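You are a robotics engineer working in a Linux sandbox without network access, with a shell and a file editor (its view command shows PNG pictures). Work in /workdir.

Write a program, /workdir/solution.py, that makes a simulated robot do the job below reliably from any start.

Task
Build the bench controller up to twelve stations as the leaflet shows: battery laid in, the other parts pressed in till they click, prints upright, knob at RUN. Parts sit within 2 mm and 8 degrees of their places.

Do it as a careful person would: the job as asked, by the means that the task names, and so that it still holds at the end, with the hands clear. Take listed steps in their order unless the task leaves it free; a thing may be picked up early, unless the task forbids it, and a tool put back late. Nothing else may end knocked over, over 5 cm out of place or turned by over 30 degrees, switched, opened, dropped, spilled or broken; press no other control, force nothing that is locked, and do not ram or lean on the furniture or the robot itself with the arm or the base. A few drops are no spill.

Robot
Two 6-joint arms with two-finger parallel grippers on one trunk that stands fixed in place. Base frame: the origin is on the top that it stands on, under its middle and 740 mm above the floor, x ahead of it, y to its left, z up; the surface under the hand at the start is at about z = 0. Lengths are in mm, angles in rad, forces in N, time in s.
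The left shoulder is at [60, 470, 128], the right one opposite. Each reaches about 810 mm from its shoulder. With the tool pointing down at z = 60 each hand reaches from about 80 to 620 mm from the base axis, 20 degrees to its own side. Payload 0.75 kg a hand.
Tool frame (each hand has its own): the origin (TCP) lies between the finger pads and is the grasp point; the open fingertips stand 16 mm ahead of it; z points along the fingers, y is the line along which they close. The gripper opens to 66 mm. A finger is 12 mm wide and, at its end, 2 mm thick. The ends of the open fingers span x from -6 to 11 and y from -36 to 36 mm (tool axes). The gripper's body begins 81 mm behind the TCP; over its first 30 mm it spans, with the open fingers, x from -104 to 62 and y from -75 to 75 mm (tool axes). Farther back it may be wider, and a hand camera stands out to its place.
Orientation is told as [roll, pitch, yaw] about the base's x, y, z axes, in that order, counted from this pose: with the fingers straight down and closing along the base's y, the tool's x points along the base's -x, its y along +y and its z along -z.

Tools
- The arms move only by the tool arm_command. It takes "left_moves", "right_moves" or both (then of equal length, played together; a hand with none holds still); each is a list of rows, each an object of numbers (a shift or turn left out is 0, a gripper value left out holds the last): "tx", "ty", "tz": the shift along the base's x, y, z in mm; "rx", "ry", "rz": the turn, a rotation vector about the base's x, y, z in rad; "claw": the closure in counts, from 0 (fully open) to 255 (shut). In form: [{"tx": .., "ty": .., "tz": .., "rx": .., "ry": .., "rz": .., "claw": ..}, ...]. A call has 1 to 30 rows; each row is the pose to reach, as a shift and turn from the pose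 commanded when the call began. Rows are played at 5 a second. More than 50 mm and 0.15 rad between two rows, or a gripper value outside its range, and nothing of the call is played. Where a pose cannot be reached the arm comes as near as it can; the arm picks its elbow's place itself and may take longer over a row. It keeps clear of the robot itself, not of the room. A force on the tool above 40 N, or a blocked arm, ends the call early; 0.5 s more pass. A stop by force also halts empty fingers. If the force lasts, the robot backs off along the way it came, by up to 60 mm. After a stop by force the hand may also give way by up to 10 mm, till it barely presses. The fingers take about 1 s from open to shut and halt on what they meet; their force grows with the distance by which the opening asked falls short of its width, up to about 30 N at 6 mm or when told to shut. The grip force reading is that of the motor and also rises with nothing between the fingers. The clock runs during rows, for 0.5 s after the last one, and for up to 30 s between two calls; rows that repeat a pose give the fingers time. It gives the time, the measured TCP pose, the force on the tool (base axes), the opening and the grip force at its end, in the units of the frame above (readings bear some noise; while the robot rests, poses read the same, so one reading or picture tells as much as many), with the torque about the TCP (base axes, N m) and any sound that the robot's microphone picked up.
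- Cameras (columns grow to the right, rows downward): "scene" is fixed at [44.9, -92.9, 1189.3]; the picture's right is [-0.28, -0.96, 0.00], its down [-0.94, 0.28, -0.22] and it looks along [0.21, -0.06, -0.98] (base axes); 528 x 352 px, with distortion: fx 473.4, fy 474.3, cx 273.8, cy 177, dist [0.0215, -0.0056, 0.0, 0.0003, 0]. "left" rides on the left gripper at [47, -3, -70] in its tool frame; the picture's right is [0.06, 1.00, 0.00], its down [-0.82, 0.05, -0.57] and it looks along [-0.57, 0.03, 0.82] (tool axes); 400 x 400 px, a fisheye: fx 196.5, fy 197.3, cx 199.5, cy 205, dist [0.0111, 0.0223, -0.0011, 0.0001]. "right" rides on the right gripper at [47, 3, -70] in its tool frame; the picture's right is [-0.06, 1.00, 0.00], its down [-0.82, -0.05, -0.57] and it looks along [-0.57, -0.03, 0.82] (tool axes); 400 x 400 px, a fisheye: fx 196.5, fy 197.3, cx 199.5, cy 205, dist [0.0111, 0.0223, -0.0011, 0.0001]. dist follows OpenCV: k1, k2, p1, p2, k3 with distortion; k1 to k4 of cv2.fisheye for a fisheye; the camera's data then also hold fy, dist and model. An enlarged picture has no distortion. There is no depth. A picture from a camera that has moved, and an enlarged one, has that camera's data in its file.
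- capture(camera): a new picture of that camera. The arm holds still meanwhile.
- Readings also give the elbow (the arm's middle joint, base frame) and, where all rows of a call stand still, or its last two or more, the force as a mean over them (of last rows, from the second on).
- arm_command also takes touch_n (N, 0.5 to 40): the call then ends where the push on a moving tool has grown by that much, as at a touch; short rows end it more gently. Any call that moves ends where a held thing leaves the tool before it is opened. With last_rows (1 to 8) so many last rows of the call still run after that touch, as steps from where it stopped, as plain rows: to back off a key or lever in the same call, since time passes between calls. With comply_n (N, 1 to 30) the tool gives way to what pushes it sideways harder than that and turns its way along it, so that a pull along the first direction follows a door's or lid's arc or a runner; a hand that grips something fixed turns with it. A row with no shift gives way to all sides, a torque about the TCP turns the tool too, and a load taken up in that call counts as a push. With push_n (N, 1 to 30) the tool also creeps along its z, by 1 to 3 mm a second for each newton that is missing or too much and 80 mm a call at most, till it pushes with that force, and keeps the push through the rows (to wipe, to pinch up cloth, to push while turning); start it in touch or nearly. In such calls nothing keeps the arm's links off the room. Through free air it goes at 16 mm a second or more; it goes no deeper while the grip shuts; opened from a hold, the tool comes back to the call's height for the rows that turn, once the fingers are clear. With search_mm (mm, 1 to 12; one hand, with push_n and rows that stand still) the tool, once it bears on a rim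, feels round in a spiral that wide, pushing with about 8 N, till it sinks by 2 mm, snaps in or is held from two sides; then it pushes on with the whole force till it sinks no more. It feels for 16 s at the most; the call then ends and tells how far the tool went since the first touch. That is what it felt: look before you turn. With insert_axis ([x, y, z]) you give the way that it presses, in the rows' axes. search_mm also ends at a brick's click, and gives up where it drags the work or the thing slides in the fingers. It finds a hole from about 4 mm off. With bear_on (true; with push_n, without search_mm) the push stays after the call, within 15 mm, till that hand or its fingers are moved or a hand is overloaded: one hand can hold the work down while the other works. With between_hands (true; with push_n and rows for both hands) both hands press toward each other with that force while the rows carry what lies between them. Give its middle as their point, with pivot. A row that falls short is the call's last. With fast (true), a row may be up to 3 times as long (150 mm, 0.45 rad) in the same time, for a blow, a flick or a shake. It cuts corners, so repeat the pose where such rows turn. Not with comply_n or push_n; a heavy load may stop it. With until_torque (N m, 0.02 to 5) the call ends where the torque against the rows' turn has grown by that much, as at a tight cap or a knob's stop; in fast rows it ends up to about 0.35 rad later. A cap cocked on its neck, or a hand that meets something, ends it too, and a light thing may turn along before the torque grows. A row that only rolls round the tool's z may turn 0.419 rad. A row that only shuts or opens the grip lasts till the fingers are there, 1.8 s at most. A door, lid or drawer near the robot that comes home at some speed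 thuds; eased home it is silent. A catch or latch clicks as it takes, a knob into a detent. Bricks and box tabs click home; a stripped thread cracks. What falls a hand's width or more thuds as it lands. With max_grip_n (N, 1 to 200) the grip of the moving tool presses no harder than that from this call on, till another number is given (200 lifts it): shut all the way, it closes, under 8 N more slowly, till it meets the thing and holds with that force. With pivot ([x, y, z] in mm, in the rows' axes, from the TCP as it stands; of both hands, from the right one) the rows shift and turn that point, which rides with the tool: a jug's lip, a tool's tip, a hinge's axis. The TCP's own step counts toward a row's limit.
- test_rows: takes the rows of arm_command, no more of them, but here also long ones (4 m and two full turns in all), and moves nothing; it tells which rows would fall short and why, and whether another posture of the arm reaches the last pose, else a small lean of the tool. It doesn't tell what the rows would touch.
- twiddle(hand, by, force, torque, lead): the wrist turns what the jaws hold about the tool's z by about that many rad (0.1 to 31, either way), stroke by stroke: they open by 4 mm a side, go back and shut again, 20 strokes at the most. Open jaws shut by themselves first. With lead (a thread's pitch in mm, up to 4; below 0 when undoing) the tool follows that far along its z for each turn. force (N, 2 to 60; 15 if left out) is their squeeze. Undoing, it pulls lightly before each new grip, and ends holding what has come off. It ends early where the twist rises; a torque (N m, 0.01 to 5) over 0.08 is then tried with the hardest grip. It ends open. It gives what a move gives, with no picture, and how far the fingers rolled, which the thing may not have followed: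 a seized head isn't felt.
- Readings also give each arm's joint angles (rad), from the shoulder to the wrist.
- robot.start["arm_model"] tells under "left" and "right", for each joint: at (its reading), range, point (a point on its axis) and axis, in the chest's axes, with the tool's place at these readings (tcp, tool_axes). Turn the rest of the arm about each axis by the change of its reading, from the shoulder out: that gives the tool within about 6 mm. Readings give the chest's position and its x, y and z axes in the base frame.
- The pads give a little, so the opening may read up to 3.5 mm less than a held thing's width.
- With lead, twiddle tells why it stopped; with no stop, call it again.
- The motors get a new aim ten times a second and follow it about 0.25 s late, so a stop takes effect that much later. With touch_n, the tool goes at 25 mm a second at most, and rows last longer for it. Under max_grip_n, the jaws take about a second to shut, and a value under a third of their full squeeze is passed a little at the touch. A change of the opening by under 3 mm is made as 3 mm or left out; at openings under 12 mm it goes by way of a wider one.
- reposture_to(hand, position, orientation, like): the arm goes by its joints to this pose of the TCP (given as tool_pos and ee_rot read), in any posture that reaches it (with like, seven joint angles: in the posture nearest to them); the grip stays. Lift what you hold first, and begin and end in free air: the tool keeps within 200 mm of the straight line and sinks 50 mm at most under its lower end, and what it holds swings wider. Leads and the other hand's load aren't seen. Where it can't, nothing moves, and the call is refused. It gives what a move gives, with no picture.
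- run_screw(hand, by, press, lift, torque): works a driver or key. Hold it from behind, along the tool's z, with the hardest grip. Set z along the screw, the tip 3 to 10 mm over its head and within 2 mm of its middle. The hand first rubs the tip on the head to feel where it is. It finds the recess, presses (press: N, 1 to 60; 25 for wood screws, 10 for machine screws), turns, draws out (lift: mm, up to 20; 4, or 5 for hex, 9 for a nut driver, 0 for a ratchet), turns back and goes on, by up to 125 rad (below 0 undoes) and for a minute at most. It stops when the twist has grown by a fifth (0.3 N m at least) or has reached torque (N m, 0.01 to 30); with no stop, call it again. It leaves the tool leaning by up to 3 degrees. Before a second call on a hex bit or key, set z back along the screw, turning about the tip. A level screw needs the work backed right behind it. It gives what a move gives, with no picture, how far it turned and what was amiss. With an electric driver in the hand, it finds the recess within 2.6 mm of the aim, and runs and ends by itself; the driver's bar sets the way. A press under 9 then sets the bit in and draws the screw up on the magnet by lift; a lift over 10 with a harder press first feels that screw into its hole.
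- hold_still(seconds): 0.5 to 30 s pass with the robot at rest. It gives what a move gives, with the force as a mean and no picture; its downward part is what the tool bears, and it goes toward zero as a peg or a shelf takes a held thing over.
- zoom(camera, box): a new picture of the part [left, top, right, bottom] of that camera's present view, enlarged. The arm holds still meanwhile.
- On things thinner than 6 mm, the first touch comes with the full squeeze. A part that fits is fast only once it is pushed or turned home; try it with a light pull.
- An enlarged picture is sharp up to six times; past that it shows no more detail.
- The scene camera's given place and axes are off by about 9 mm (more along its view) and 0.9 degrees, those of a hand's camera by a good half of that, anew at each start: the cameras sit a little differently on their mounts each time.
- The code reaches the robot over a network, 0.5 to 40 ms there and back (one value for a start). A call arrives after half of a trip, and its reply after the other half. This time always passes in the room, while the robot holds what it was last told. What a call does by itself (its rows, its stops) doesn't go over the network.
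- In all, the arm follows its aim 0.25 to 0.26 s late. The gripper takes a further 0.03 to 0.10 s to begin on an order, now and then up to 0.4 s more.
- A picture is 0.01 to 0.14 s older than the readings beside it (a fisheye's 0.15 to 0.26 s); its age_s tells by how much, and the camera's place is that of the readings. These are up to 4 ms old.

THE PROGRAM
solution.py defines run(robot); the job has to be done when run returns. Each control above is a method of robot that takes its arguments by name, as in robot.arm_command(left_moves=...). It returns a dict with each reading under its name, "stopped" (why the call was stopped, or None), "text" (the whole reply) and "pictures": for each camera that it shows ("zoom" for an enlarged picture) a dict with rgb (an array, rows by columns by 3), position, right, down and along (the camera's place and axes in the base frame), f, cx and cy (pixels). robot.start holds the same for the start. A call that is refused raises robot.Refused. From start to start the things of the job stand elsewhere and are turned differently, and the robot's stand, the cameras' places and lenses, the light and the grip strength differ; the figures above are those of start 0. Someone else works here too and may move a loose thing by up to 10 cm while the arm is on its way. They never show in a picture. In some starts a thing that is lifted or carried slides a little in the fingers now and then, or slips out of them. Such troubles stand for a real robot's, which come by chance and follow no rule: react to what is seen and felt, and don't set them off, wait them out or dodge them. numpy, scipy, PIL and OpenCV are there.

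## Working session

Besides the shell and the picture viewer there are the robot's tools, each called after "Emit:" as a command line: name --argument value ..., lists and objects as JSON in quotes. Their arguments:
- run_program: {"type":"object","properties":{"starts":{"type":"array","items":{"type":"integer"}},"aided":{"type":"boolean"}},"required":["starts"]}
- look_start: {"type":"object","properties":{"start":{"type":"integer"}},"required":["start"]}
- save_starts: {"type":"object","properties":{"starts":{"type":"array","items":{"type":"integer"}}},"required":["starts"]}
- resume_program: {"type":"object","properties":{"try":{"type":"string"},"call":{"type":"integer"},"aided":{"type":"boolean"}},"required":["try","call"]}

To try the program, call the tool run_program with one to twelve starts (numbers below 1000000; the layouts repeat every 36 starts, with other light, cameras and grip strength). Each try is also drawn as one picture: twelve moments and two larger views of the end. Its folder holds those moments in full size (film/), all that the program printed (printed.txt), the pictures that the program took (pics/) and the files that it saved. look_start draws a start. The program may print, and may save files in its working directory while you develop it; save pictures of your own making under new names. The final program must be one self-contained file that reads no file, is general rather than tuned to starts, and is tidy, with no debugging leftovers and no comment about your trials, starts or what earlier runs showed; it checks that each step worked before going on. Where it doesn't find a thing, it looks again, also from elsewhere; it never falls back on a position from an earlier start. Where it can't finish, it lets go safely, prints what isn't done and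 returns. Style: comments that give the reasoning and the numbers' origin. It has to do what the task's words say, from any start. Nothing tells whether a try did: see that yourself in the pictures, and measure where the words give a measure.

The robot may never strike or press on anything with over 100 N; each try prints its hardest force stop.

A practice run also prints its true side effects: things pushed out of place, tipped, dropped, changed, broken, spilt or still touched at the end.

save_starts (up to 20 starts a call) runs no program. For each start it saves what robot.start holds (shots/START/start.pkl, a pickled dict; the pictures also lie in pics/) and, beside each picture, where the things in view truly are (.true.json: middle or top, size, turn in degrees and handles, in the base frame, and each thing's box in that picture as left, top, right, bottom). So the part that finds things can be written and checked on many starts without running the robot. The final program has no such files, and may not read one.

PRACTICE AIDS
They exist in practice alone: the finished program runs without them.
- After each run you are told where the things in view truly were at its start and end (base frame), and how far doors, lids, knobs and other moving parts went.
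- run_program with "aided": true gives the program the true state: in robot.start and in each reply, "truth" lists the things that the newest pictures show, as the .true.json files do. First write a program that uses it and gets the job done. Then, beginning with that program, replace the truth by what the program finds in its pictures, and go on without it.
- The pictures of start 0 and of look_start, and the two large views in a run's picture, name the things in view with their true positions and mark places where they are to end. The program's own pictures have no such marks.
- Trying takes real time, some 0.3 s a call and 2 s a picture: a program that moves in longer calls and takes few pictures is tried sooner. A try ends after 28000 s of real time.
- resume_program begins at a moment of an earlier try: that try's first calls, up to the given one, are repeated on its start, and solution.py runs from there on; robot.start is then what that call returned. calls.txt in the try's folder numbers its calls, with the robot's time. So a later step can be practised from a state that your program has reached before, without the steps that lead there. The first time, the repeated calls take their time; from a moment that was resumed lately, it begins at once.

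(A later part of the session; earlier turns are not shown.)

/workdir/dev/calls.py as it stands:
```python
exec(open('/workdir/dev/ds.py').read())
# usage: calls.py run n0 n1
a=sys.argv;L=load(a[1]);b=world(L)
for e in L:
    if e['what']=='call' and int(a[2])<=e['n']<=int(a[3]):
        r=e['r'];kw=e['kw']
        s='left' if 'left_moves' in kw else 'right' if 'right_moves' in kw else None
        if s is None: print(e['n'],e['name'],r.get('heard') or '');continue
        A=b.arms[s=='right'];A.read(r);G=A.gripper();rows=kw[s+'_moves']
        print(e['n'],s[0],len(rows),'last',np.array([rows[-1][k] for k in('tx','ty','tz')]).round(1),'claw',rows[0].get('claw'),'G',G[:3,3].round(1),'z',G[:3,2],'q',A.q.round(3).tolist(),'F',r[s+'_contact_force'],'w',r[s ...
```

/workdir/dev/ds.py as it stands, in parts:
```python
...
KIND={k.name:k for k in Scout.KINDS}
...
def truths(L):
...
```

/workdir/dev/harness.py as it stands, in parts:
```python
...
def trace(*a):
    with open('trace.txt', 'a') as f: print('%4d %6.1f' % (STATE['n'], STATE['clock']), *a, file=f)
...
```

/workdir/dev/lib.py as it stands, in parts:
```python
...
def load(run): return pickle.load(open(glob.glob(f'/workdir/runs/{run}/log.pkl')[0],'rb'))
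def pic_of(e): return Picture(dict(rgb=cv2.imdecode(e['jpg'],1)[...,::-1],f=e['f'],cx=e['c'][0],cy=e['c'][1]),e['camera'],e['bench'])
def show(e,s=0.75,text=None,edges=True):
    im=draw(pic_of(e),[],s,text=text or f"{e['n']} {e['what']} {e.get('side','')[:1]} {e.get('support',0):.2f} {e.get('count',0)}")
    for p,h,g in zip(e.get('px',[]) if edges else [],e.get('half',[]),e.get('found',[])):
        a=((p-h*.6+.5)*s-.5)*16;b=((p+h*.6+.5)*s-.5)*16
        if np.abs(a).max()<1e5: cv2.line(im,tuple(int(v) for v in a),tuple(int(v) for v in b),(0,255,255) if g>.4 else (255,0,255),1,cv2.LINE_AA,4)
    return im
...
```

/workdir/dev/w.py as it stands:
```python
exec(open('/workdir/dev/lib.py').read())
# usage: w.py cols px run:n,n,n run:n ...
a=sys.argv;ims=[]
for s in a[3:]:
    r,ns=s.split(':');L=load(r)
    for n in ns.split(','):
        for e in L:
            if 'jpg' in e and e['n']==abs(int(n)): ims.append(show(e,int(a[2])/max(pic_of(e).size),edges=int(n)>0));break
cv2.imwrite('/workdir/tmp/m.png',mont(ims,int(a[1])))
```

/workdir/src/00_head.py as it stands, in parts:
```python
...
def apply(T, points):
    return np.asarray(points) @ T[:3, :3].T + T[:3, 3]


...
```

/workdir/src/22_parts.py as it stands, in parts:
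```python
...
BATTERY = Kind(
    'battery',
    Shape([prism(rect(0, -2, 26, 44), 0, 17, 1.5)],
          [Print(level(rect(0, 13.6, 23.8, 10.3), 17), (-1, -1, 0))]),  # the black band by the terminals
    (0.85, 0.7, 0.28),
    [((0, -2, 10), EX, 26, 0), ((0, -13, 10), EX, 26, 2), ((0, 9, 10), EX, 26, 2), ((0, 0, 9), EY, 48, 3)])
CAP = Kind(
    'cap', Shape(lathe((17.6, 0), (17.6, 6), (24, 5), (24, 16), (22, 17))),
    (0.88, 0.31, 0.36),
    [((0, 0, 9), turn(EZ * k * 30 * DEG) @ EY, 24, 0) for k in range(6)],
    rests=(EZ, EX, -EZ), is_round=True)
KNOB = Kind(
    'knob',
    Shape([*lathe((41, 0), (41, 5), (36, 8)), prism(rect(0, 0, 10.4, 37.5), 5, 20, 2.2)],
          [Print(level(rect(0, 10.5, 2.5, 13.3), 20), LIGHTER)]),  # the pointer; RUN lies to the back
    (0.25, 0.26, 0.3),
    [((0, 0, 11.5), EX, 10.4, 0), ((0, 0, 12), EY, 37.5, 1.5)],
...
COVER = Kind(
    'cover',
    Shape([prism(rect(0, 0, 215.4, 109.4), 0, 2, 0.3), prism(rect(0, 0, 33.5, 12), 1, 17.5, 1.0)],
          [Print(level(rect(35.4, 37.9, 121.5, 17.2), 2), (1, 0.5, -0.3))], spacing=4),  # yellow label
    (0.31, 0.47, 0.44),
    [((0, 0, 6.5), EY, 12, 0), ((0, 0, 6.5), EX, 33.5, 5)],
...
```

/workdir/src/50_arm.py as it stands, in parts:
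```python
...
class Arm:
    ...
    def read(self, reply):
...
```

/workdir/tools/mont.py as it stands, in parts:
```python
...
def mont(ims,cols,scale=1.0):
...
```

View /workdir/tmp/m.png

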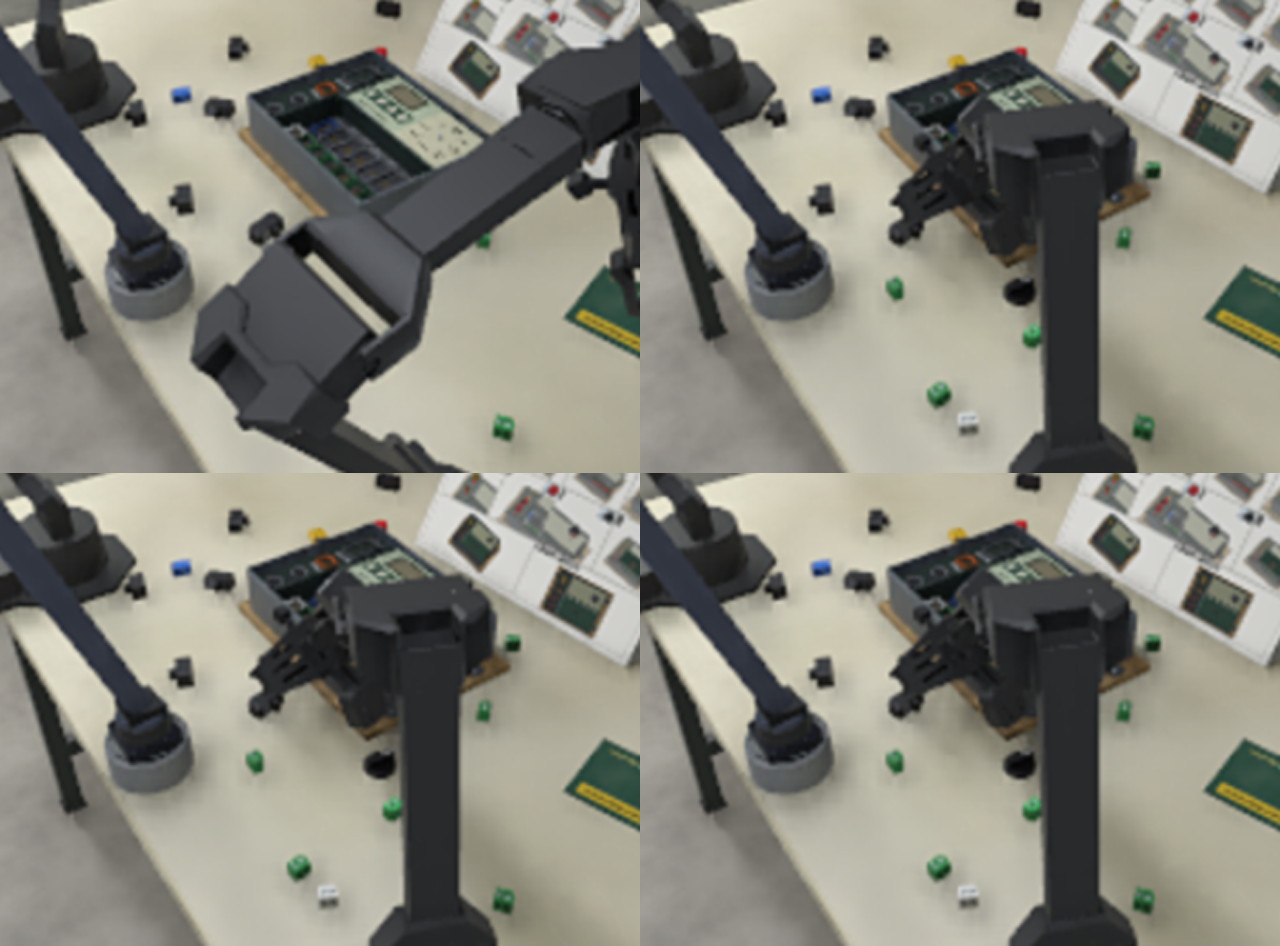

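```bash
cd /workdir && cat > tmp/a.py <<'EOF'
exec(open('/workdir/dev/ds.py').read())
ims=[]
for k in (0,1,2,4,5,6,8,10,12,13,14,15):
    L=load('016_start%d'%k);T=truths(L)
    for e in L:
        if e['what']=='identify' and e['ok']:
            K=KIND[e['name']];m=apply(e['T'],K.shape.middle)
            d=min([np.linalg.norm(t[1]-m) for t in T if t[0] is K]+[999])
            if d>16 and K not in (KNOB,CAP) and not (K is COVER and e['ev']>250) or K is BATTERY:
                print(k,e['n'],e['name'],m.round(),'d',round(d),'ev %.0f sup %.2f lead %.0f'%(e['ev'],e['support'],e['lead']))
                ims.append(show(e,160/max(pic_of(e).size),text=f"{k}:{e['n']} {e['ev']:.0f} {'T' if d<16 else 'F'}"))
cv2.imwrite('tmp/m.png',mont(ims,8))
EOF
python tmp/a.py
```

```text
0 95 battery [ 470. -444.   13.] d 258 ev 32 sup 0.50 lead 0
0 195 cover [ 427. -421.    9.] d 999 ev 85 sup 0.53 lead 65
0 196 battery [ 523. -191.    8.] d 2 ev 131 sup 0.66 lead 51
0 239 battery [ 468. -511.   13.] d 324 ev 50 sup 0.56 lead 0
1 131 battery [ 407. -319.   13.] d 483 ev 51 sup 0.60 lead 0
1 153 battery [486. 341.   8.] d 2 ev 77 sup 0.54 lead 43
2 148 battery [ 543. -188.    9.] d 438 ev 28 sup 0.57 lead 0
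2 168 battery [422. 390.   8.] d 7 ev 106 sup 0.68 lead 63
4 96 cover [ 537. -469.    9.] d 999 ev 103 sup 0.81 lead 5
4 124 battery [ 527. -547.   13.] d 522 ev 48 sup 0.65 lead 1
4 143 battery [ 565. -488.   13.] d 475 ev 31 sup 0.54 lead 0
4 207 battery [520.  34.   9.] d 1 ev 122 sup 0.67 lead 55
4 1173 battery [ 572. -489.   13.] d 478 ev 27 sup 0.57 lead 0
4 1246 battery [520.  37.   9.] d 3 ev 110 sup 0.65 lead 51
5 82 battery [ 455. -322.   13.] d 488 ev 47 sup 0.57 lead 0
5 83 battery [ 453. -256.   13.] d 422 ev 53 sup 0.70 lead 0
5 90 battery [ 454. -290.   13.] d 456 ev 28 sup 0.81 lead 1
5 127 battery [463. 348.   8.] d 5 ev 83 sup 0.58 lead 47
5 146 battery [ 469. -251.   22.] d 418 ev 21 sup 0.58 lead 0
6 81 battery [ 546. -372.   13.] d 551 ev 48 sup 0.70 lead 0
6 94 battery [ 565. -315.   13.] d 501 ev 53 sup 0.63 lead 0
6 127 battery [367. 283.   8.] d 6 ev 104 sup 0.61 lead 46
6 188 battery [ 554. -392.   13.] d 572 ev 28 sup 0.64 lead 1
6 192 battery [ 576. -329.   13.] d 517 ev 36 sup 0.60 lead 2
8 137 battery [ 510. -482.   13.] d 510 ev 36 sup 0.48 lead 0
8 165 battery [530.  27.   9.] d 3 ev 115 sup 0.65 lead 39
8 1005 battery [572.  79.   9.] d 2 ev 99 sup 0.62 lead 42
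10 87 battery [379. 365.   9.] d 6 ev 99 sup 0.72 lead 54
10 144 battery [ 472. -375.   13.] d 740 ev 47 sup 0.65 lead 0
10 148 battery [ 473. -330.   13.] d 696 ev 57 sup 0.73 lead 0
12 109 cover [ 453. -270.    9.] d 999 ev 61 sup 0.44 lead 75
12 119 battery [ 462. -314.   13.] d 480 ev 22 sup 0.52 lead 18
12 1021 battery [ 481. -311.    9.] d 479 ev 26 sup 0.54 lead 0
12 1024 battery [ 402. -290.    9.] d 456 ev 40 sup 0.46 lead 19
12 1064 battery [ 474. -296.   13.] d 464 ev 40 sup 0.59 lead 0
12 1065 battery [ 445. -289.   13.] d 454 ev 24 sup 0.62 lead 1
12 1159 battery [531. 186.   8.] d 4 ev 135 sup 0.68 lead 43
13 90 battery [ 434. -411.   13.] d 716 ev 44 sup 0.58 lead 0
13 101 battery [ 424. -378.   13.] d 684 ev 34 sup 0.71 lead 0
13 130 battery [436. 305.   9.] d 2 ev 57 sup 0.51 lead 9
14 79 battery [ 407. -193.   13.] d 408 ev 40 sup 0.50 lead 0
14 109 battery [ 471. -220.   13.] d 437 ev 47 sup 0.71 lead 0
14 129 battery [454. 408.   9.] d 2 ev 109 sup 0.61 lead 52
15 80 battery [ 436. -469.   13.] d 491 ev 59 sup 0.68 lead 0
15 81 battery [ 500. -489.   13.] d 503 ev 71 sup 0.66 lead 1
15 100 battery [ 467. -479.   13.] d 496 ev 39 sup 0.93 lead 1
15 142 battery [ 510. -505.   13.] d 519 ev 31 sup 0.59 lead 0
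15 221 battery [525.  27.   9.] d 8 ev 81 sup 0.55 lead 26
```

View /workdir/tmp/m.png

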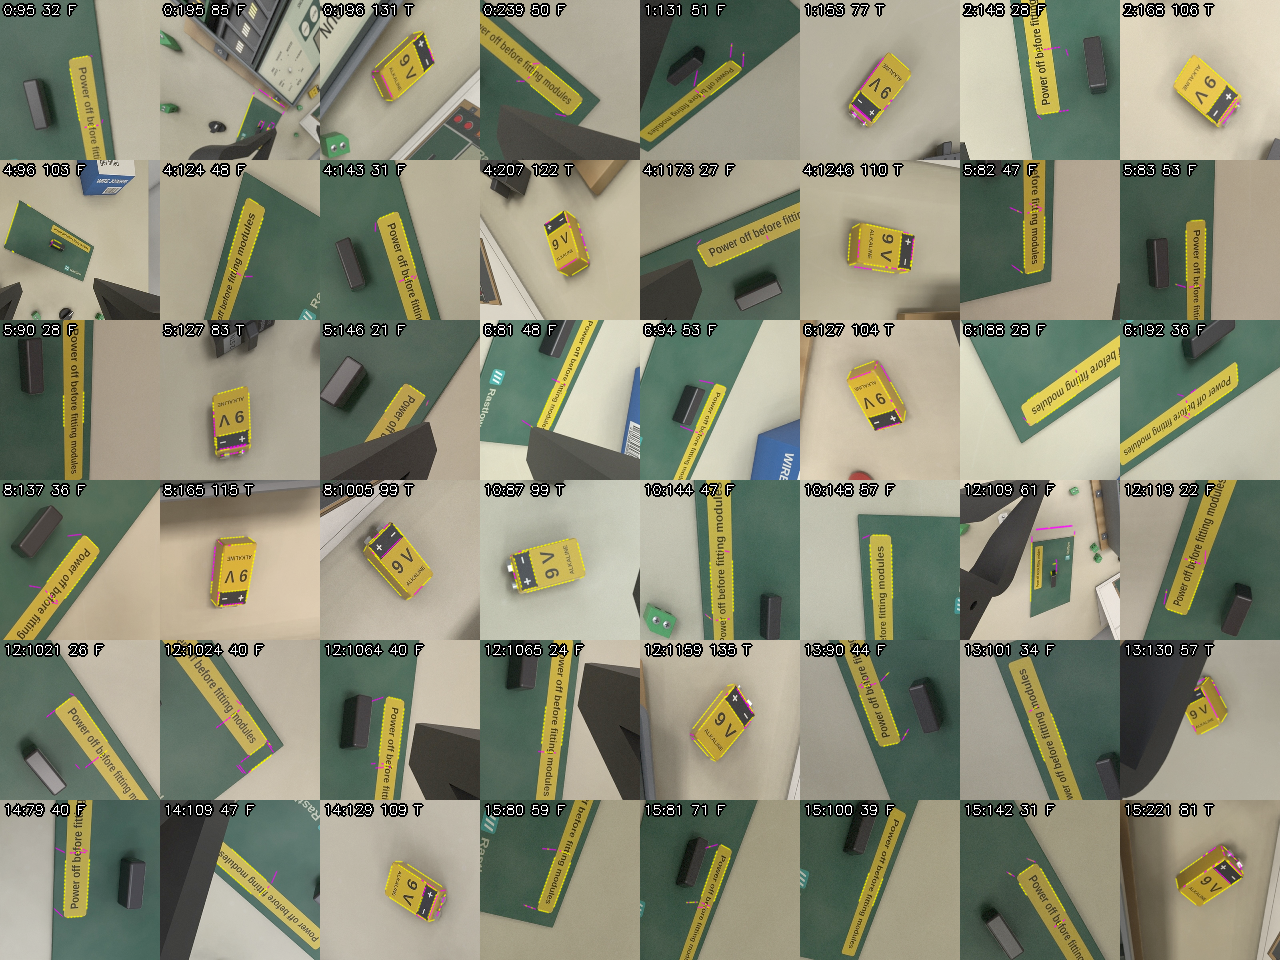

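```bash
cd /workdir && grep -n -A14 "CARRY bay 6" runs/016_start10/trace.txt | cut -c1-200 | head -40; echo; grep -B1 -A42 "CARRY terminal 2" runs/016_start1/trace.txt | cut -c1-170 | tail -70
```

```text
123: 532  718.8 CARRY bay 6 left w 22 [513.7   8.9  11.5] -> [522.2 275.4  11.4] tilts [35, 35] lead 159
124- 540  737.4 pre 0.72 [-0.1 -0.2 -0.1 -0.1  0.1  0. ] miss [ 5.1  1.6 24.4] 41.9
125- 545  742.4 shut 0.0 18.4 [-1.4  0.  -6.7]
126- 546  744.5    > left hand out of reach, approached as far as the arm can: row 1 (row 1: the arm can't take that pose from this posture; short by 0.0 mm and 0.052 rad)
127- 547  746.2 SETBACK bay 6 the fingers did not shut squarely on the module
128- 555  759.4 SETBACK bay 6 the module cannot be reached
129- 559  772.1 SETBACK bay 6 the module cannot be reached
130- 562  780.7 SETBACK bay 6 the module cannot be reached
131- 565  789.0 SETBACK bay 6 the module cannot be reached
132- 568  798.1 SETBACK bay 6 the module cannot be reached
133- 571  806.5 SETBACK bay 6 the module cannot be reached
134- 574  816.0 SETBACK bay 6 the module cannot be reached
135- 577  824.5 SETBACK bay 6 the module cannot be reached
136- 580  832.8 SETBACK bay 6 the module cannot be reached
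137- 583  842.0 SETBACK bay 6 the module cannot be reached

 619  797.5 plan cost 1.1 take 0.2
 619  797.5 CARRY terminal 2 left w 16 [194.1  95.9   9.2] -> [273.6  47.9  58. ] tilts [0, 0] lead 78
 626  806.6 pre 0.77 [ 0.  -0.  -0.3 -0.   0.   0. ] miss [-0.9  0.2 20.7] 33.9
 631  811.6 shut 15.0 28.0 [1.1 0.  1.1]
 633  812.6 learn 0.32 [ 0.6  0.4  0.1 -0.  -0.   3.5]
 639  822.1 held 1.05 shift 0.20
 640  822.1 socket 0.84 142 [ 0.1 -0.  -0.1 -0.  -0.1 -0. ]
 644  825.7 near [-0.1 -0.3 11.  -0.1  0.2  0.1]
 645  827.3 press 0 [ 0.4 -1.   5.5 -0.4 -0.2  0.4] [-1.1, 0.0, 10.3]
 646  828.0 press 6 [ 0.4 -1.3  5.3 -0.5 -0.3  0.4] [0.3, -1.3, 14.5]
 647  828.8 press 12 [ 0.6 -1.6  4.7 -0.6 -0.4  0.2] [1.2, -4.3, 21.5]
 651  831.8 held 0.82 shift 0.32
 652  831.8 socket 0.84 143 [ 0.1  0.1 -0.  -0.  -0.1 -0. ]
 654  834.1 near [ 0.5  0.1  8.6  0.  -0.   0.1]
 655  835.4 press 0 [-0.  -1.3  4.8 -0.4 -0.   0.1] [-0.5, 0.8, 12.5]
 656  836.1 press 6 [-0.  -1.5  4.7 -0.6 -0.   0.1] [-0.2, -2.4, 15.5]
 657  836.9 press 12 [-0.  -1.7  3.9 -0.8 -0.1 -0. ] [1.4, -3.0, 20.5]
 658  837.6 press 18 [-0.1 -1.8  3.9 -0.8 -0.1 -0. ] [3.0, -7.3, 23.7]
 659  838.4 press 24 [-0.1 -2.8  1.1 -0.8 -0.1 -0.1] [3.5, -7.5, 25.6]
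 660  839.1 press 30 [ 0.3 -3.4 -1.5 -0.9 -0.2 -0.4] [4.6, -10.1, 28.1]
 661  839.8 press 36 [ 0.2 -3.4 -1.5 -0.9 -0.2 -0.4] [3.2, -8.8, 32.1]
 665  843.1 held 1.06 shift 1.92
 666  843.1 socket 0.85 146 [-0.1 -0.1 -0.  -0.  -0.1 -0. ]
 668  845.1 near [-0.3  0.6 10.7  0.  -0.   0. ]
 669  846.7 press 0 [ 0.4  0.4  4.3 -0.4 -0.3  0.2] [3.6, -5.7, 0.8]
 670  847.4 press 6 [-0.5  2.9  3.1  0.1  0.   0.2] [-0.4, 1.4, -0.6]
 671  848.1 press 12 [ 0.1  3.6  1.   0.1 -0.   0.1] [3.0, -6.4, 10.8]
 672  848.9 press 18 [ 0.1  3.6  0.8 -0.  -0.1  0.2] [4.1, -7.1, 14.8]
 673  849.6 press 24 [ 0.1  3.6  0.8 -0.1 -0.1  0.1] [3.3, -8.3, 20.2]
 674  850.4 press 30 [ 0.1  3.6  0.7 -0.  -0.2  0.1] [3.2, -4.6, 23.4]
 675  851.1 press 36 [ 0.1  3.5  0.6 -0.  -0.3  0.1] [3.1, -8.3, 26.3]
 676  851.8 press 42 [-0.3  3.5  0.5 -0.  -0.3  0.1] [3.5, -8.9, 33.5]
 681  856.6 DONE terminal 2  0.38 [-1.1 -0.1  4.1 -0.4 -0.5  2.3]
 687  863.1 press 0 [-0.2 -3.   4.2 -0.4 -0.1  0. ] [1.9, -2.7, 6.9]
 688  863.8 press 6 [-0.3 -3.4  3.7 -0.6 -0.3 -0.1] [2.8, -6.1, 14.7]
 689  864.6 press 12 [-0.3 -3.3  3.6 -0.7 -0.4 -0.1] [2.2, -5.5, 18.3]
 690  865.3 press 18 [-0.4 -3.3  3.4 -0.7 -0.3 -0.2] [2.3, -4.5, 23.5]
 691  866.2 press 24 [-0.4 -3.3  3.4 -0.9 -0.5 -0.3] [5.6, -8.7, 35.6]
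 693  868.6 POKED 
 696  872.5 press 0 [ 0.2 -2.   4.7 -0.5 -0.3 -0.1] [-0.2, -0.9, 5.4]
 697  873.2 press 6 [ 0.5 -3.2  3.6 -0.9 -0.5 -0.2] [1.9, -6.8, 16.3]
 698  873.9 press 12 [ 0.5 -3.3  3.5 -1.  -0.5 -0.3] [1.7, -6.5, 17.7]
 699  874.7 press 18 [ 0.5 -3.3  3.3 -1.  -0.5 -0.5] [0.1, -4.5, 22.4]
 700  875.4 press 24 [ 0.5 -3.3  3.3 -1.  -0.5 -0.6] [0.6, -3.2, 28.1]
```

```bash
cd /workdir && for k in 0 1 2 4 5 6 8 12 14 15; do echo == $k; grep -B9 "DONE battery" runs/016_start$k/trace.txt | grep -E "learn|near|press|DONE|socket|>" | cut -c1-150; done
```

```text
== 0
 888 1113.2 learn 0.66 [-1.8  0.1 -0.  -0.  -0.  -0.2]
 894 1121.0 socket 0.85 93 [-0.  -0.3 -0.2  0.   0.  -0. ]
 901 1126.6 near [ 0.2  0.2  9.5  0.1  0.1 -0.3]
 902 1128.2 press 0 [ 0.3  0.6  5.3  0.6 -0.5 -0.2] [5.9, 6.5, 2.7]
 903 1128.9 press 6 [ 0.4 -0.2  5.4  0.4 -0.5 -0.2] [-0.5, -2.4, 0.7]
 904 1129.6 press 12 [ 1.  -0.7  0.6  0.2 -0.5 -0. ] [3.1, 2.4, 4.0]
 909 1134.0 DONE battery  0.83 [ 0.4 -0.2  0.2 -2.3  0.1 -0.1]
== 1
1065 1343.7 CARRY battery left w 26 [486.  340.8   8.2] -> [422.2 163.1  68.1] tilts [0, 0] lead 43
1080 1362.0 learn 0.64 [ 0.1  0.3  0.3  0.   0.  -0.1]
1086 1370.0 socket 0.83 96 [-0.1 -0.3 -0.  -0.   0.   0. ]
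1087 1371.4 near [-0.6 -0.4 10.3 -0.   0.1 -0.2]
1088 1372.9 press 0 [ 0.5 -0.1  1.6  0.1 -0.1 -0.2] [1.2, 0.6, 3.3]
1089 1373.8 press 6 [ 0.8  0.1  1.   0.1 -0.1 -0. ] [2.2, -0.9, 11.0]
1094 1378.2 DONE battery  0.71 [-0.3  0.4  1.4 -0.3 -0.1 -0.1]
== 2
 997 1334.9 CARRY battery left w 26 [421.7 390.    8.5] -> [376.7 208.2  67.9] tilts [0, 0] lead 63
1008 1349.9 learn 0.56 [ 0.1  0.1 -0.  -0.   0.  -0. ]
1015 1359.5 socket 0.78 83 [ 0.4 -0.4 -0.3  0.1  0.   0.1]
1016 1361.0 near [ 0.1 -0.3  9.1 -0.3  0.   0.2]
1017 1362.6 press 0 [ 0.4  0.1  0.5 -0.  -0.2  0.2] [1.5, -0.9, 2.8]
1022 1366.9 DONE battery  0.67 [ 0.   1.1  2.4 -1.   0.   0.1]
== 4
1360 1686.2 CARRY battery right w 26 [139.4  53.6   8.8] -> [421.2 -42.2  68. ] tilts [0, 0] lead 56
1371 1695.6 learn 0.51 [-1.2 -0.  -0.4 -0.  -0.   0.8]
1378 1705.3 socket 0.81 133 [ 0.3 -0.2  0.  -0.1 -0.   0. ]
1379 1706.5 near [ 0.7  0.2  8.4 -0.1 -0.1 -0.6]
1380 1707.9 press 0 [0.2 0.3 1.5 0.2 0.1 0.1] [11.8, 12.6, 0.9]
1381 1708.6 press 6 [-0.7  0.1 -0.6  0.2  0.   0.1] [8.7, 11.2, 4.8]
1386 1713.0 DONE battery  0.69 [ 0.1  0.8  1.6 -1.   0.1  1. ]
== 5
 820 1056.8 CARRY battery left w 26 [462.6 347.9   8.2] -> [424.7 159.8  68. ] tilts [0, 0] lead 47
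 831 1069.8 learn 0.55 [ 0.9  0.2 -0.5  0.   0.  -0.1]
 837 1077.8 socket 0.79 110 [ 0.2 -0.1 -0.1 -0.1 -0.   0.1]
 843 1082.9 near [ 0.5  0.6 12.3  0.3 -0.2  0.5]
 844 1084.6 press 0 [-0.7 -0.3  5.  -0.1 -0.2  0.3] [-1.2, 2.5, 9.5]
 845 1085.4 press 6 [ 0.4 -0.3  2.2 -0.2 -0.   0.2] [2.2, -0.7, 12.4]
 850 1089.7 DONE battery  0.66 [-0.2 -0.5  4.8 -4.5  0.5  0.5]
== 6
 941 1224.4 CARRY battery left w 26 [366.6 283.4   8.4] -> [418.1 163.3  68.1] tilts [0, 0] lead 46
 954 1236.7 learn 0.58 [-0.   0.1 -0.  -0.   0.   0.2]
 960 1243.4 socket 0.82 120 [ 0.3  0.   0.  -0.1 -0.   0.1]
 962 1245.6 near [-0.6  0.   7.7 -0.2  0.3  0.2]
 963 1247.0 press 0 [ 0.2  0.3  0.9 -0.1 -0.   0.2] [1.3, -1.2, 2.9]
 968 1251.5 DONE battery  0.69 [-0.6  0.7  1.9 -0.8 -0.6  0.1]
== 8
1006 1345.5 CARRY battery left w 26 [571.6  78.9   9.1] -> [421.1  59.3  68.1] tilts [26, 26] lead 42
1016 1362.6 learn 0.83 [ 0.3 -0.1  0.   0.  -0.   0.1]
1022 1368.7 socket 0.90 116 [-0.2  0.1 -0.1 -0.  -0.  -0. ]
1025 1371.5 near [-0.5  0.   8.9 -0.2  0.1  0. ]
1026 1372.8 press 0 [ 0.7  0.2  0.7 -0.  -0.1  0. ] [-0.1, -1.4, 4.6]
1031 1377.6 DONE battery  0.86 [-0.1 -0.   1.  -0.2 -0.3 -0.2]
== 12
1159 1560.9 CARRY battery left w 26 [530.9 185.8   8.1] -> [420.9 156.9  68.1] tilts [0, 0] lead 43
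1170 1571.7 learn 0.59 [-0.7  0.1 -0.2  0.  -0.  -0.6]
1176 1578.8 socket 0.81 107 [ 0.2 -0.1 -0.2 -0.   0.   0.1]
1177 1580.4 near [ 0.6 -0.1 11.6  0.3 -0.  -0. ]
1178 1582.0 press 0 [-0.  -0.2  0.6 -0.  -0.4  0. ] [1.4, -0.9, 2.6]
1183 1586.7 DONE battery  0.71 [ 0.1  1.   1.8 -0.2  0.2 -0.6]
== 14
 915 1236.1 CARRY battery left w 26 [453.5 407.9   8.6] -> [421.5 212.8  68.1] tilts [0, 0] lead 52
 926 1250.8 learn 0.54 [ 0.6 -0.   0.2  0.   0.  -0.2]
 933 1260.8 socket 0.84 77 [ 0.3 -0.5 -0.2  0.   0.   0. ]
 934 1262.2 near [ 0.2  0.3 10.2 -0.1  0.  -0.2]
 935 1263.7 press 0 [-0.   0.7  0.7 -0.  -0.   0.1] [-0.1, 1.0, 3.9]
 940 1268.1 DONE battery  0.72 [-0.5  0.8  2.2 -0.5 -0.2  0. ]
== 15
1160 1391.5 CARRY battery left w 26 [382.5 186.    8.9] -> [416.3  62.6  68. ] tilts [0, 0] lead 31
1171 1405.3 learn 0.53 [-0.8  0.2 -0.4 -0.  -0.  -0.4]
1177 1412.8 socket 0.78 90 [-0.2 -0.1  0.1 -0.1 -0.   0. ]
1178 1414.0 near [-0.2 -0.  10.8 -0.1 -0.   0.2]
1179 1415.5 press 0 [ 0.2  0.2  1.2 -0.1 -0.1  0.2] [9.3, -9.9, 2.1]
1184 1419.9 DONE battery  0.71 [-0.5  0.5  2.4  0.1 -0.1  0. ]
```

```bash
cd /workdir && python dev/w.py 4 320 016_start1:626,633,639,640,651,665,666,-681 016_start5:831,836,837,-850 016_start2:1008,1015,-1022 016_start0:-909; grep -A8 " 702 \| 703 " runs/016_start1/trace.txt | cut -c1-170
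```

```text
 703  878.9 POKED 
 709  885.2 press 0 [ 1.  -2.9  4.1 -0.5 -0.3  0.1] [0.2, -1.6, 5.2]
 710  885.9 press 6 [ 1.  -2.9  3.8 -0.6 -0.3 -0.1] [-0.2, -2.0, 11.0]
 711  886.7 press 12 [ 1.1 -2.8  3.6 -0.9 -0.4 -0.1] [2.1, -7.2, 21.6]
 712  887.4 press 18 [ 1.1 -2.8  3.5 -0.9 -0.4 -0.1] [-0.6, -2.4, 25.6]
 713  888.1 press 24 [ 1.  -2.8  3.5 -0.9 -0.4 -0.1] [1.7, -4.4, 27.3]
 714  888.9 press 30 [ 1.2 -2.8  3.5 -0.9 -0.4 -0.1] [4.7, -10.2, 37.4]
 716  891.4 POKED 
 716  891.4 plan cost 1.1 take 0.2
```

View /workdir/tmp/m.png

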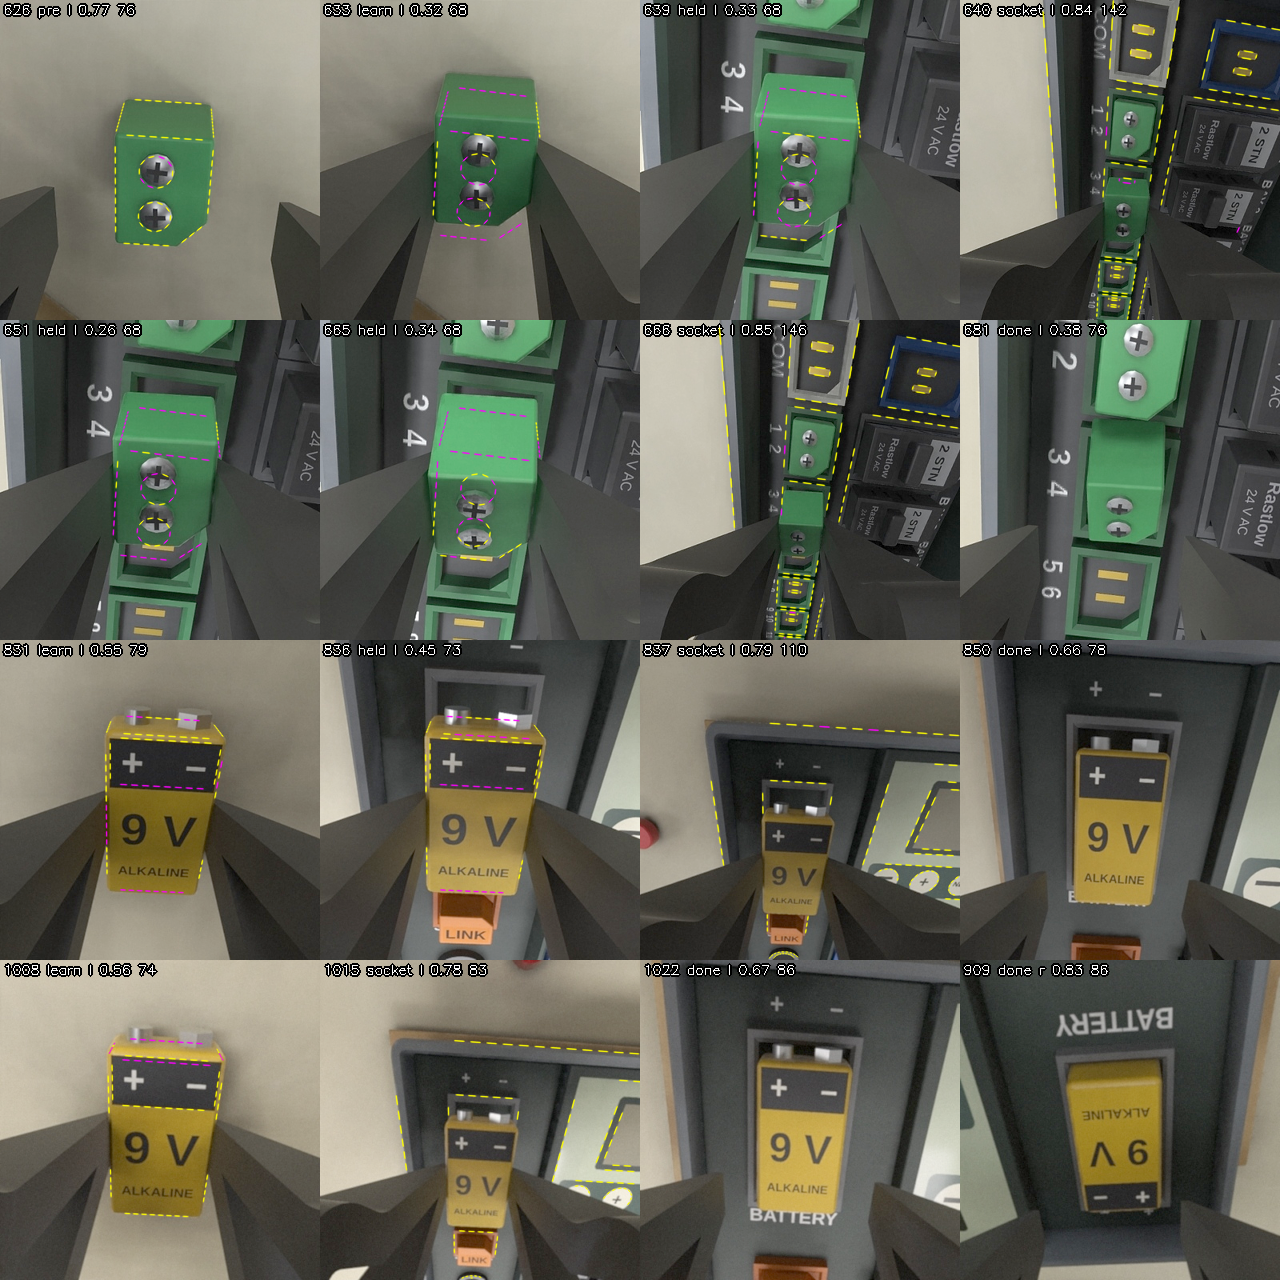

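```bash
cd /workdir && cat > dev/st.py <<'EOF'
import re,sys,glob,numpy as np,collections
np.set_printoptions(precision=2,suppress=True,linewidth=200)
R=collections.defaultdict(list)
def nums(s): return [float(x) for x in re.findall(r'-?\d+\.?\d*(?:e[-+]\d+)?',s)]
for f in sorted(sum([glob.glob(f'/workdir/runs/{a}_*/trace.txt') for a in sys.argv[1:]],[])):
    cur=None;run=f.split('/')[-2]
    for l in open(f):
        w=l[12:].split()
        if not w: continue
        if w[0]=='CARRY': cur=dict(name=w[1],run=run,n=int(l[:4]),press=[],held=[],poke=0,first=[]);R[w[1]].append(cur)
        elif cur is None: continue
        elif w[0]=='learn': cur['learn']=nums(l[12:]);cur['ln']=int(l[:4])
        elif w[0]=='held': cur['held'].append(nums(l[12:])+[int(l[:4])])
        elif w[0]=='near': cur['first'].append(len(cur['press']))
        elif w[0]=='press': cur['press'].append(nums(l[12:]))
        elif w[0]=='POKED': cur['poke']+=1
        elif w[0]=='DONE': cur['done']=nums(l[l.rindex('[')-6:]) if '[' in l else []
        elif w[0]=='SETBACK' and 'sb' not in cur and 'done' not in cur: cur['sb']=' '.join(w[1:])[:70]
for k,v in R.items():
    le=np.array([c['learn'] for c in v if 'learn' in c]);d=[c for c in v if 'done' in c]
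    print(k,'carries',len(v),'done',len(d),'retries',sum(len(c['first'])>1 for c in v),'pokes',sum(c['poke']>0 for c in v),'learn',np.percentile(le[:,0],[0,10,50,100]),'sd',le[:,1:].std(0)[[0,1,2,5]],'last force',np.percentile([c['press'][-1][0] for c in d],[50,90,100]))
for k,v in R.items():
    for c in v:
        if 'learn' in c and (c['learn'][0]<.5 or len(c['first'])>1 or c['poke'] or 'sb' in c): print(c['run'],c['ln'],k,np.array(c['learn']),'held',c['held'],'tries',len(c['first']),'poke',c['poke'],c.get('sb',''))
EOF
python dev/st.py 016
```

```text
bay carries 203 done 65 retries 0 pokes 0 learn [0.7  0.73 0.78 0.88] sd [0.43 0.24 0.25 0.22] last force [18. 30. 36.]
terminal carries 75 done 60 retries 7 pokes 2 learn [0.22 0.57 0.73 0.84] sd [0.57 0.18 0.19 0.87] last force [18. 30. 36.]
fuse carries 41 done 10 retries 0 pokes 0 learn [0.62 0.69 0.72 0.75] sd [0.39 0.19 0.26 0.33] last force [18.  25.2 36. ]
common carries 14 done 10 retries 0 pokes 0 learn [0.67 0.67 0.74 0.83] sd [0.47 0.12 0.26 0.45] last force [18.  30.6 36. ]
sensor carries 10 done 10 retries 1 pokes 0 learn [0.56 0.6  0.74 0.85] sd [0.52 0.12 0.22 0.4 ] last force [18.  25.2 36. ]
battery carries 31 done 10 retries 0 pokes 0 learn [0.51 0.52 0.57 0.83] sd [0.98 0.21 0.25 0.39] last force [ 0.   6.6 12. ]
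cap carries 20 done 20 retries 0 pokes 0 learn [0.55 0.77 0.81 0.83] sd [0.51 0.16 0.33 0.07] last force [18.  19.2 36. ]
knob carries 11 done 10 retries 0 pokes 0 learn [0.73 0.75 0.77 0.85] sd [0.49 0.11 0.26 0.56] last force [30.  30.6 36. ]
cover carries 18 done 10 retries 0 pokes 0 learn [0.48 0.75 0.81 0.85] sd [0.49 0.37 0.16 0.28] last force [30. 36. 36.]
016_start1 265 bay [ 0.77  0.    0.6  -0.    0.   -0.   -0.1 ] held [[0.32, 1.56, 270]] tries 0 poke 0 bay 2 the module has slid in the fingers
016_start1 388 bay [ 0.78  0.4   0.6   0.1  -0.   -0.    0.4 ] held [[0.43, 1.1, 394]] tries 0 poke 0 bay 4 the module has slid in the fingers
016_start1 413 bay [ 0.79 -0.7   0.6   0.1  -0.   -0.    0.1 ] held [[0.31, 1.32, 419]] tries 0 poke 0 bay 4 the module has slid in the fingers
016_start1 439 bay [ 0.8 -0.1  0.6 -0.  -0.  -0.   0.4] held [[0.3, 2.66, 445]] tries 0 poke 0 bay 4 the module has slid in the fingers
016_start1 547 bay [ 0.75  0.2   0.5   0.2   0.   -0.    0.3 ] held [[0.44, 1.13, 553]] tries 0 poke 0 bay 6 the module has slid in the fingers
016_start10 460 bay [ 0.76 -0.1   0.2  -0.2   0.   -0.    0.1 ] held [[0.51, 0.87, 466]] tries 0 poke 0 bay 5 the module has slid in the fingers
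016_start10 485 bay [ 0.76  0.4   0.3   0.2   0.   -0.    0.3 ] held [[0.51, 1.07, 491]] tries 0 poke 0 bay 5 the module has slid in the fingers
016_start12 241 bay [ 0.72 -0.1   0.5   0.1  -0.    0.    0.4 ] held [[0.48, 0.89, 246]] tries 0 poke 0 bay 1 the module has slid in the fingers
016_start12 334 bay [ 0.78 -0.2  -0.1   0.1  -0.   -0.    0.4 ] held [[0.67, 0.87, 339]] tries 0 poke 0 bay 2 the module has slid in the fingers
016_start2 341 bay [ 0.74  0.7   0.5  -0.4  -0.   -0.    0.2 ] held [[0.67, 0.89, 347]] tries 0 poke 0 bay 1 the module has slid in the fingers
016_start4 444 bay [ 0.86  0.    0.2   0.1  -0.   -0.    0.1 ] held [[0.38, 1.81, 449]] tries 0 poke 0 bay 3 the module has slid in the fingers
016_start4 468 bay [ 0.85  0.3   0.3   0.   -0.    0.    0.2 ] held [[0.41, 0.89, 473]] tries 0 poke 0 bay 3 the module has slid in the fingers
016_start0 577 terminal [ 0.69 -0.9   0.1  -0.1   0.   -0.   -1.  ] held [[0.96, 0.0, 583]] tries 1 poke 1 
016_start0 668 terminal [ 0.62 -1.    0.1  -0.2   0.   -0.   -0.1 ] held [[0.92, 0.0, 674], [0.98, 0.0, 686]] tries 2 poke 0 
016_start1 633 terminal [ 0.32  0.6   0.4   0.1  -0.   -0.    3.5 ] held [[1.05, 0.2, 639], [0.82, 0.32, 651], [1.06, 1.92, 665]] tries 3 poke 3 
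016_start1 787 terminal [ 0.82  0.4   0.1  -0.2   0.    0.   -0.6 ] held [[0.54, 1.31, 792]] tries 0 poke 0 terminal 5 the green block has slid in the fingers
016_start1 860 terminal [ 0.76  0.2   0.2   0.1   0.   -0.   -0.7 ] held [[0.55, 1.31, 865]] tries 0 poke 0 terminal 6 the green block has slid in the fingers
016_start12 799 terminal [ 0.79 -0.5   0.3   0.1   0.   -0.   -0.8 ] held [[0.96, 0.0, 804], [0.97, 0.14, 815]] tries 2 poke 0 
016_start14 602 terminal [ 0.75 -0.8   0.1  -0.3  -0.2  -0.   -0.7 ] held [[0.88, 0.0, 607], [0.8, 0.14, 620]] tries 2 poke 0 
016_start15 712 terminal [ 0.22 -0.5  -0.2  -0.1   0.    0.   -2.4 ] held [[1.11, 0.44, 718], [1.19, 0.44, 731], [1.09, 0.44, 741]] tries 3 poke 0 terminal 1 the green block did not go in
016_start2 737 terminal [ 0.57 -1.6  -0.2  -0.4  -0.    0.    0.9 ] held [[1.03, 0.0, 742], [1.01, 0.29, 763]] tries 2 poke 0 
016_start2 818 terminal [ 0.81 -1.    0.1  -0.5   0.    0.   -0.5 ] held [[0.56, 1.29, 823]] tries 0 poke 0 terminal 6 the green block has slid in the fingers
016_start5 622 terminal [ 0.66  0.5   0.5   0.1  -0.   -0.   -0.7 ] held [[1.17, 0.0, 628], [1.12, 0.0, 642]] tries 2 poke 0 
016_start8 693 terminal [ 0.79  0.5   0.1  -0.5   0.    0.   -0.5 ] held [[0.53, 1.45, 698]] tries 0 poke 0 terminal 5 the green block has slid in the fingers
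016_start8 716 terminal [ 0.77 -1.6   0.2  -0.3   0.   -0.   -0.7 ] held [[0.96, 0.0, 721], [0.42, 2.22, 736]] tries 1 poke 0 terminal 5 the green block has slid in the fingers
016_start1 949 fuse [ 0.74 -0.3   0.4  -0.3   0.   -0.   -0.  ] held [[0.47, 0.69, 954]] tries 0 poke 0 fuse the fuse carrier has slid in the fingers
016_start4 936 fuse [ 0.74 -0.7  -0.1  -0.6  -0.1   0.    0.5 ] held [[0.54, 0.85, 942]] tries 0 poke 0 fuse the fuse carrier has slid in the fingers
016_start6 851 common [ 0.78 -0.9   0.1  -0.3   0.1  -0.   -0.5 ] held [[0.95, 0.0, 856], [0.2, 3.22, 871]] tries 1 poke 0 common terminal the white block has slid in the fingers
016_start4 1104 sensor [ 0.79 -0.2  -0.   -0.    0.1   0.    0.5 ] held [[0.92, 0.0, 1109], [0.98, 0.0, 1124]] tries 2 poke 0 
016_start4 1145 battery [ 0.81 -1.   -0.    0.    0.1  -0.    0.1 ] held [] tries 0 poke 0 battery the left arm fell short: stopped in row 6 (left hand): the hel
016_start4 1278 battery [ 0.53 -0.6  -0.1  -0.5  -0.   -0.    0.7 ] held [] tries 0 poke 0 battery the right arm fell short: out of reach
016_start4 1301 battery [ 0.57  1.9  -0.    0.2   0.    0.    0.4 ] held [] tries 0 poke 0 battery the right arm fell short: out of reach
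016_start4 1325 battery [ 0.71  1.1   0.1   0.    0.1  -0.    0.6 ] held [] tries 0 poke 0 battery the right arm fell short: out of reach
016_start4 1350 battery [ 0.51  1.    0.8   0.    0.    0.   -0.2 ] held [] tries 0 poke 0 battery the right arm fell short: out of reach
016_start14 1007 knob [ 0.77 -0.8  -0.   -0.1  -0.1   0.   -0.2 ] held [[0.42, 3.33, 1012]] tries 0 poke 0 knob the knob has slid in the fingers
016_start14 1059 cover [ 0.81  0.   -0.1  -0.4  -0.    0.    0.2 ] held [] tries 0 poke 0 cover the right arm fell short: stopped in row 6 (right hand): the hel
016_start14 1077 cover [ 0.83  0.1  -0.2  -0.2   0.    0.   -0.1 ] held [[0.58, 1.52, 1082]] tries 0 poke 0 cover the cover has slid in the fingers
016_start4 1490 cover [ 0.48 -0.6   1.1  -0.4  -0.   -0.    0.4 ] held [[1.07, 0.0, 1495]] tries 1 poke 0 
```

```bash
cd /workdir && python dev/w.py 6 212 016_start1:265,270,388,394,439,445 016_start10:460,466 016_start12:241,246 016_start4:444,449 016_start1:787,792,949,954 016_start2:818,823 016_start14:1007,1012,1077,1082 016_start4:1490,1495 016_start15:704,705,706,707,712,718 016_start1:623,624,626,633; python dev/calls.py 016_start1 621 633;  python dev/calls.py 016_start15 700 712; grep -A6 "CARRY terminal 1" runs/016_start15/trace.txt | head -24 | cut -c1-160
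```

```text
621 l 1 last [-0.2  0.7 -7.7] claw 124 G [192.2  95.6  65.4] z [ 0.01  0.01 -1.  ] q [-1.244, 0.223, 1.784, 0.0, 1.12, -1.932] F [0.2, -0.4, 2.6] w 33.9   
622 hold_still 
624 l 4 last [  3.2   1.2 -34.5] claw None G [193.8  96.6  30.4] z [-0.  0. -1.] q [-1.231, 0.273, 1.841, -0.014, 1.008, -1.913] F [0.5, -1.3, 2.7] w 33.9   
625 hold_still 
627 l 5 last [  0.8  -0.1 -21.2] claw None G [193.   94.9   8.3] z [-0. -0. -1.] q [-1.235, 0.313, 1.866, -0.014, 0.938, -1.909] F [-0.3, -1.8, 2.4] w 33.9   
628 l 1 last [1.3 0.9 0.3] claw None G [193.   94.9   8. ] z [-0. -0. -1.] q [-1.234, 0.313, 1.867, -0.017, 0.937, -1.905] F [-0.8, -0.8, 3.2] w 33.6   
629 l 1 last [1.2 2.1 0.4] claw None G [192.9  96.6   6.8] z [ 0.  0. -1.] q [-1.234, 0.314, 1.871, -0.012, 0.936, -1.912] F [-2.3, 0.3, 1.1] w 33.9   
630 l 1 last [ 2.5 -6.  12.6] claw None G [192.7  96.8   7.6] z [-0.01  0.01 -1.  ] q [-1.232, 0.314, 1.868, -0.017, 0.943, -1.91] F [-2.4, 0.3, -4.8] w 33.6   
631 l 1 last [0. 0. 0.] claw 255 G [196.7  98.1   8.4] z [-0.01  0.   -1.  ] q [-1.221, 0.311, 1.868, -0.019, 0.944, -1.91] F [0.4, -2.7, 0.3] w 15.0   
632 hold_still 
700 l 1 last [-0.2  0.8 -7.2] claw 108 G [191.5 -13.   53.9] z [-0. -0. -1.] q [-1.28, 0.551, 1.282, -0.062, 1.265, -1.693] F [-0.3, -1.0, 2.5] w 37.8   
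701 hold_still 
703 l 4 last [  3.6   0.1 -26.4] claw None G [194.7 -13.1  29.5] z [-0. -0. -1.] q [-1.274, 0.583, 1.311, -0.062, 1.206, -1.684] F [0.5, -0.9, 3.2] w 37.8   
704 hold_still 
706 l 5 last [ -0.4   0.4 -20. ] claw None G [191.9 -13.2   9.6] z [-0.01  0.01 -1.  ] q [-1.28, 0.612, 1.33, -0.064, 1.166, -1.69] F [-0.6, -2.5, 3.2] w 37.8   
707 l 1 last [ 2.1 -1.4 11.1] claw None G [192.2 -13.    7.4] z [-0.01  0.   -1.  ] q [-1.279, 0.611, 1.339, -0.063, 1.154, -1.695] F [0.9, -8.3, -1.1] w 37.8   
708 l 1 last [ 1.6 -1.5  4.1] claw None G [192.2 -12.    7.5] z [-0.01  0.01 -1.  ] q [-1.279, 0.611, 1.338, -0.062, 1.158, -1.691] F [-1.3, -1.2, -3.3] w 37.8   
709 l 1 last [ 1.1 -0.2  1.2] claw None G [192.3 -11.9   7.5] z [-0.01  0.01 -1.  ] q [-1.279, 0.611, 1.339, -0.062, 1.158, -1.689] F [-0.9, 0.4, -3.8] w 37.8   
710 l 1 last [0. 0. 0.] claw 255 G [195.9 -10.7   7.2] z [-0.    0.01 -1.  ] q [-1.272, 0.611, 1.339, -0.06, 1.158, -1.685] F [0.2, -0.6, -0.2] w 18.7   
711 hold_still 
 697  904.8 CARRY terminal 1 left w 20 [192.5 -12.6   9.3] -> [267.1 -22.   58. ] tilts [0, 0] lead 46
 705  916.6 pre 0.71 [0.3 0.5 0.1 0.  0.1 0.1] miss [ 1.  -0.3 20.2] 37.8
 710  921.2 shut 18.7 32.2 [1.3 0.  1.9]
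 712  922.2 learn 0.22 [-0.5 -0.2 -0.1  0.   0.  -2.4]
 718  933.4 held 1.11 shift 0.44
 719  933.4 socket 0.85 142 [-0.2  0.2  0.4  0.  -0.   0. ]
 724  937.6 near [-0.7  0.1 10.3 -0.  -0.  -0. ]
--
 758  973.8 CARRY terminal 1 right w 20 [190.5 -13.    9. ] -> [267.1 -22.   58. ] tilts [0, 0] lead 34
 767  988.2 pre 0.73 [-0.2  0.  -0.   0.   0.1  0.2] miss [ 0.7 -0.5 18.6] 37.8
 769  990.9 shut 18.7 32.1 [-0.1 -0.   0.2]
 771  991.9 learn 0.65 [-0.1  0.1 -0.2 -0.  -0.   0.4]
 777 1002.0 held 0.94 shift 0.14
 778 1002.0 socket 0.90 132 [ 0.  -0.2  0.2  0.  -0.   0. ]
 782 1005.5 near [-0.3 -0.6 10.1  0.1 -0.2  0.1]
```

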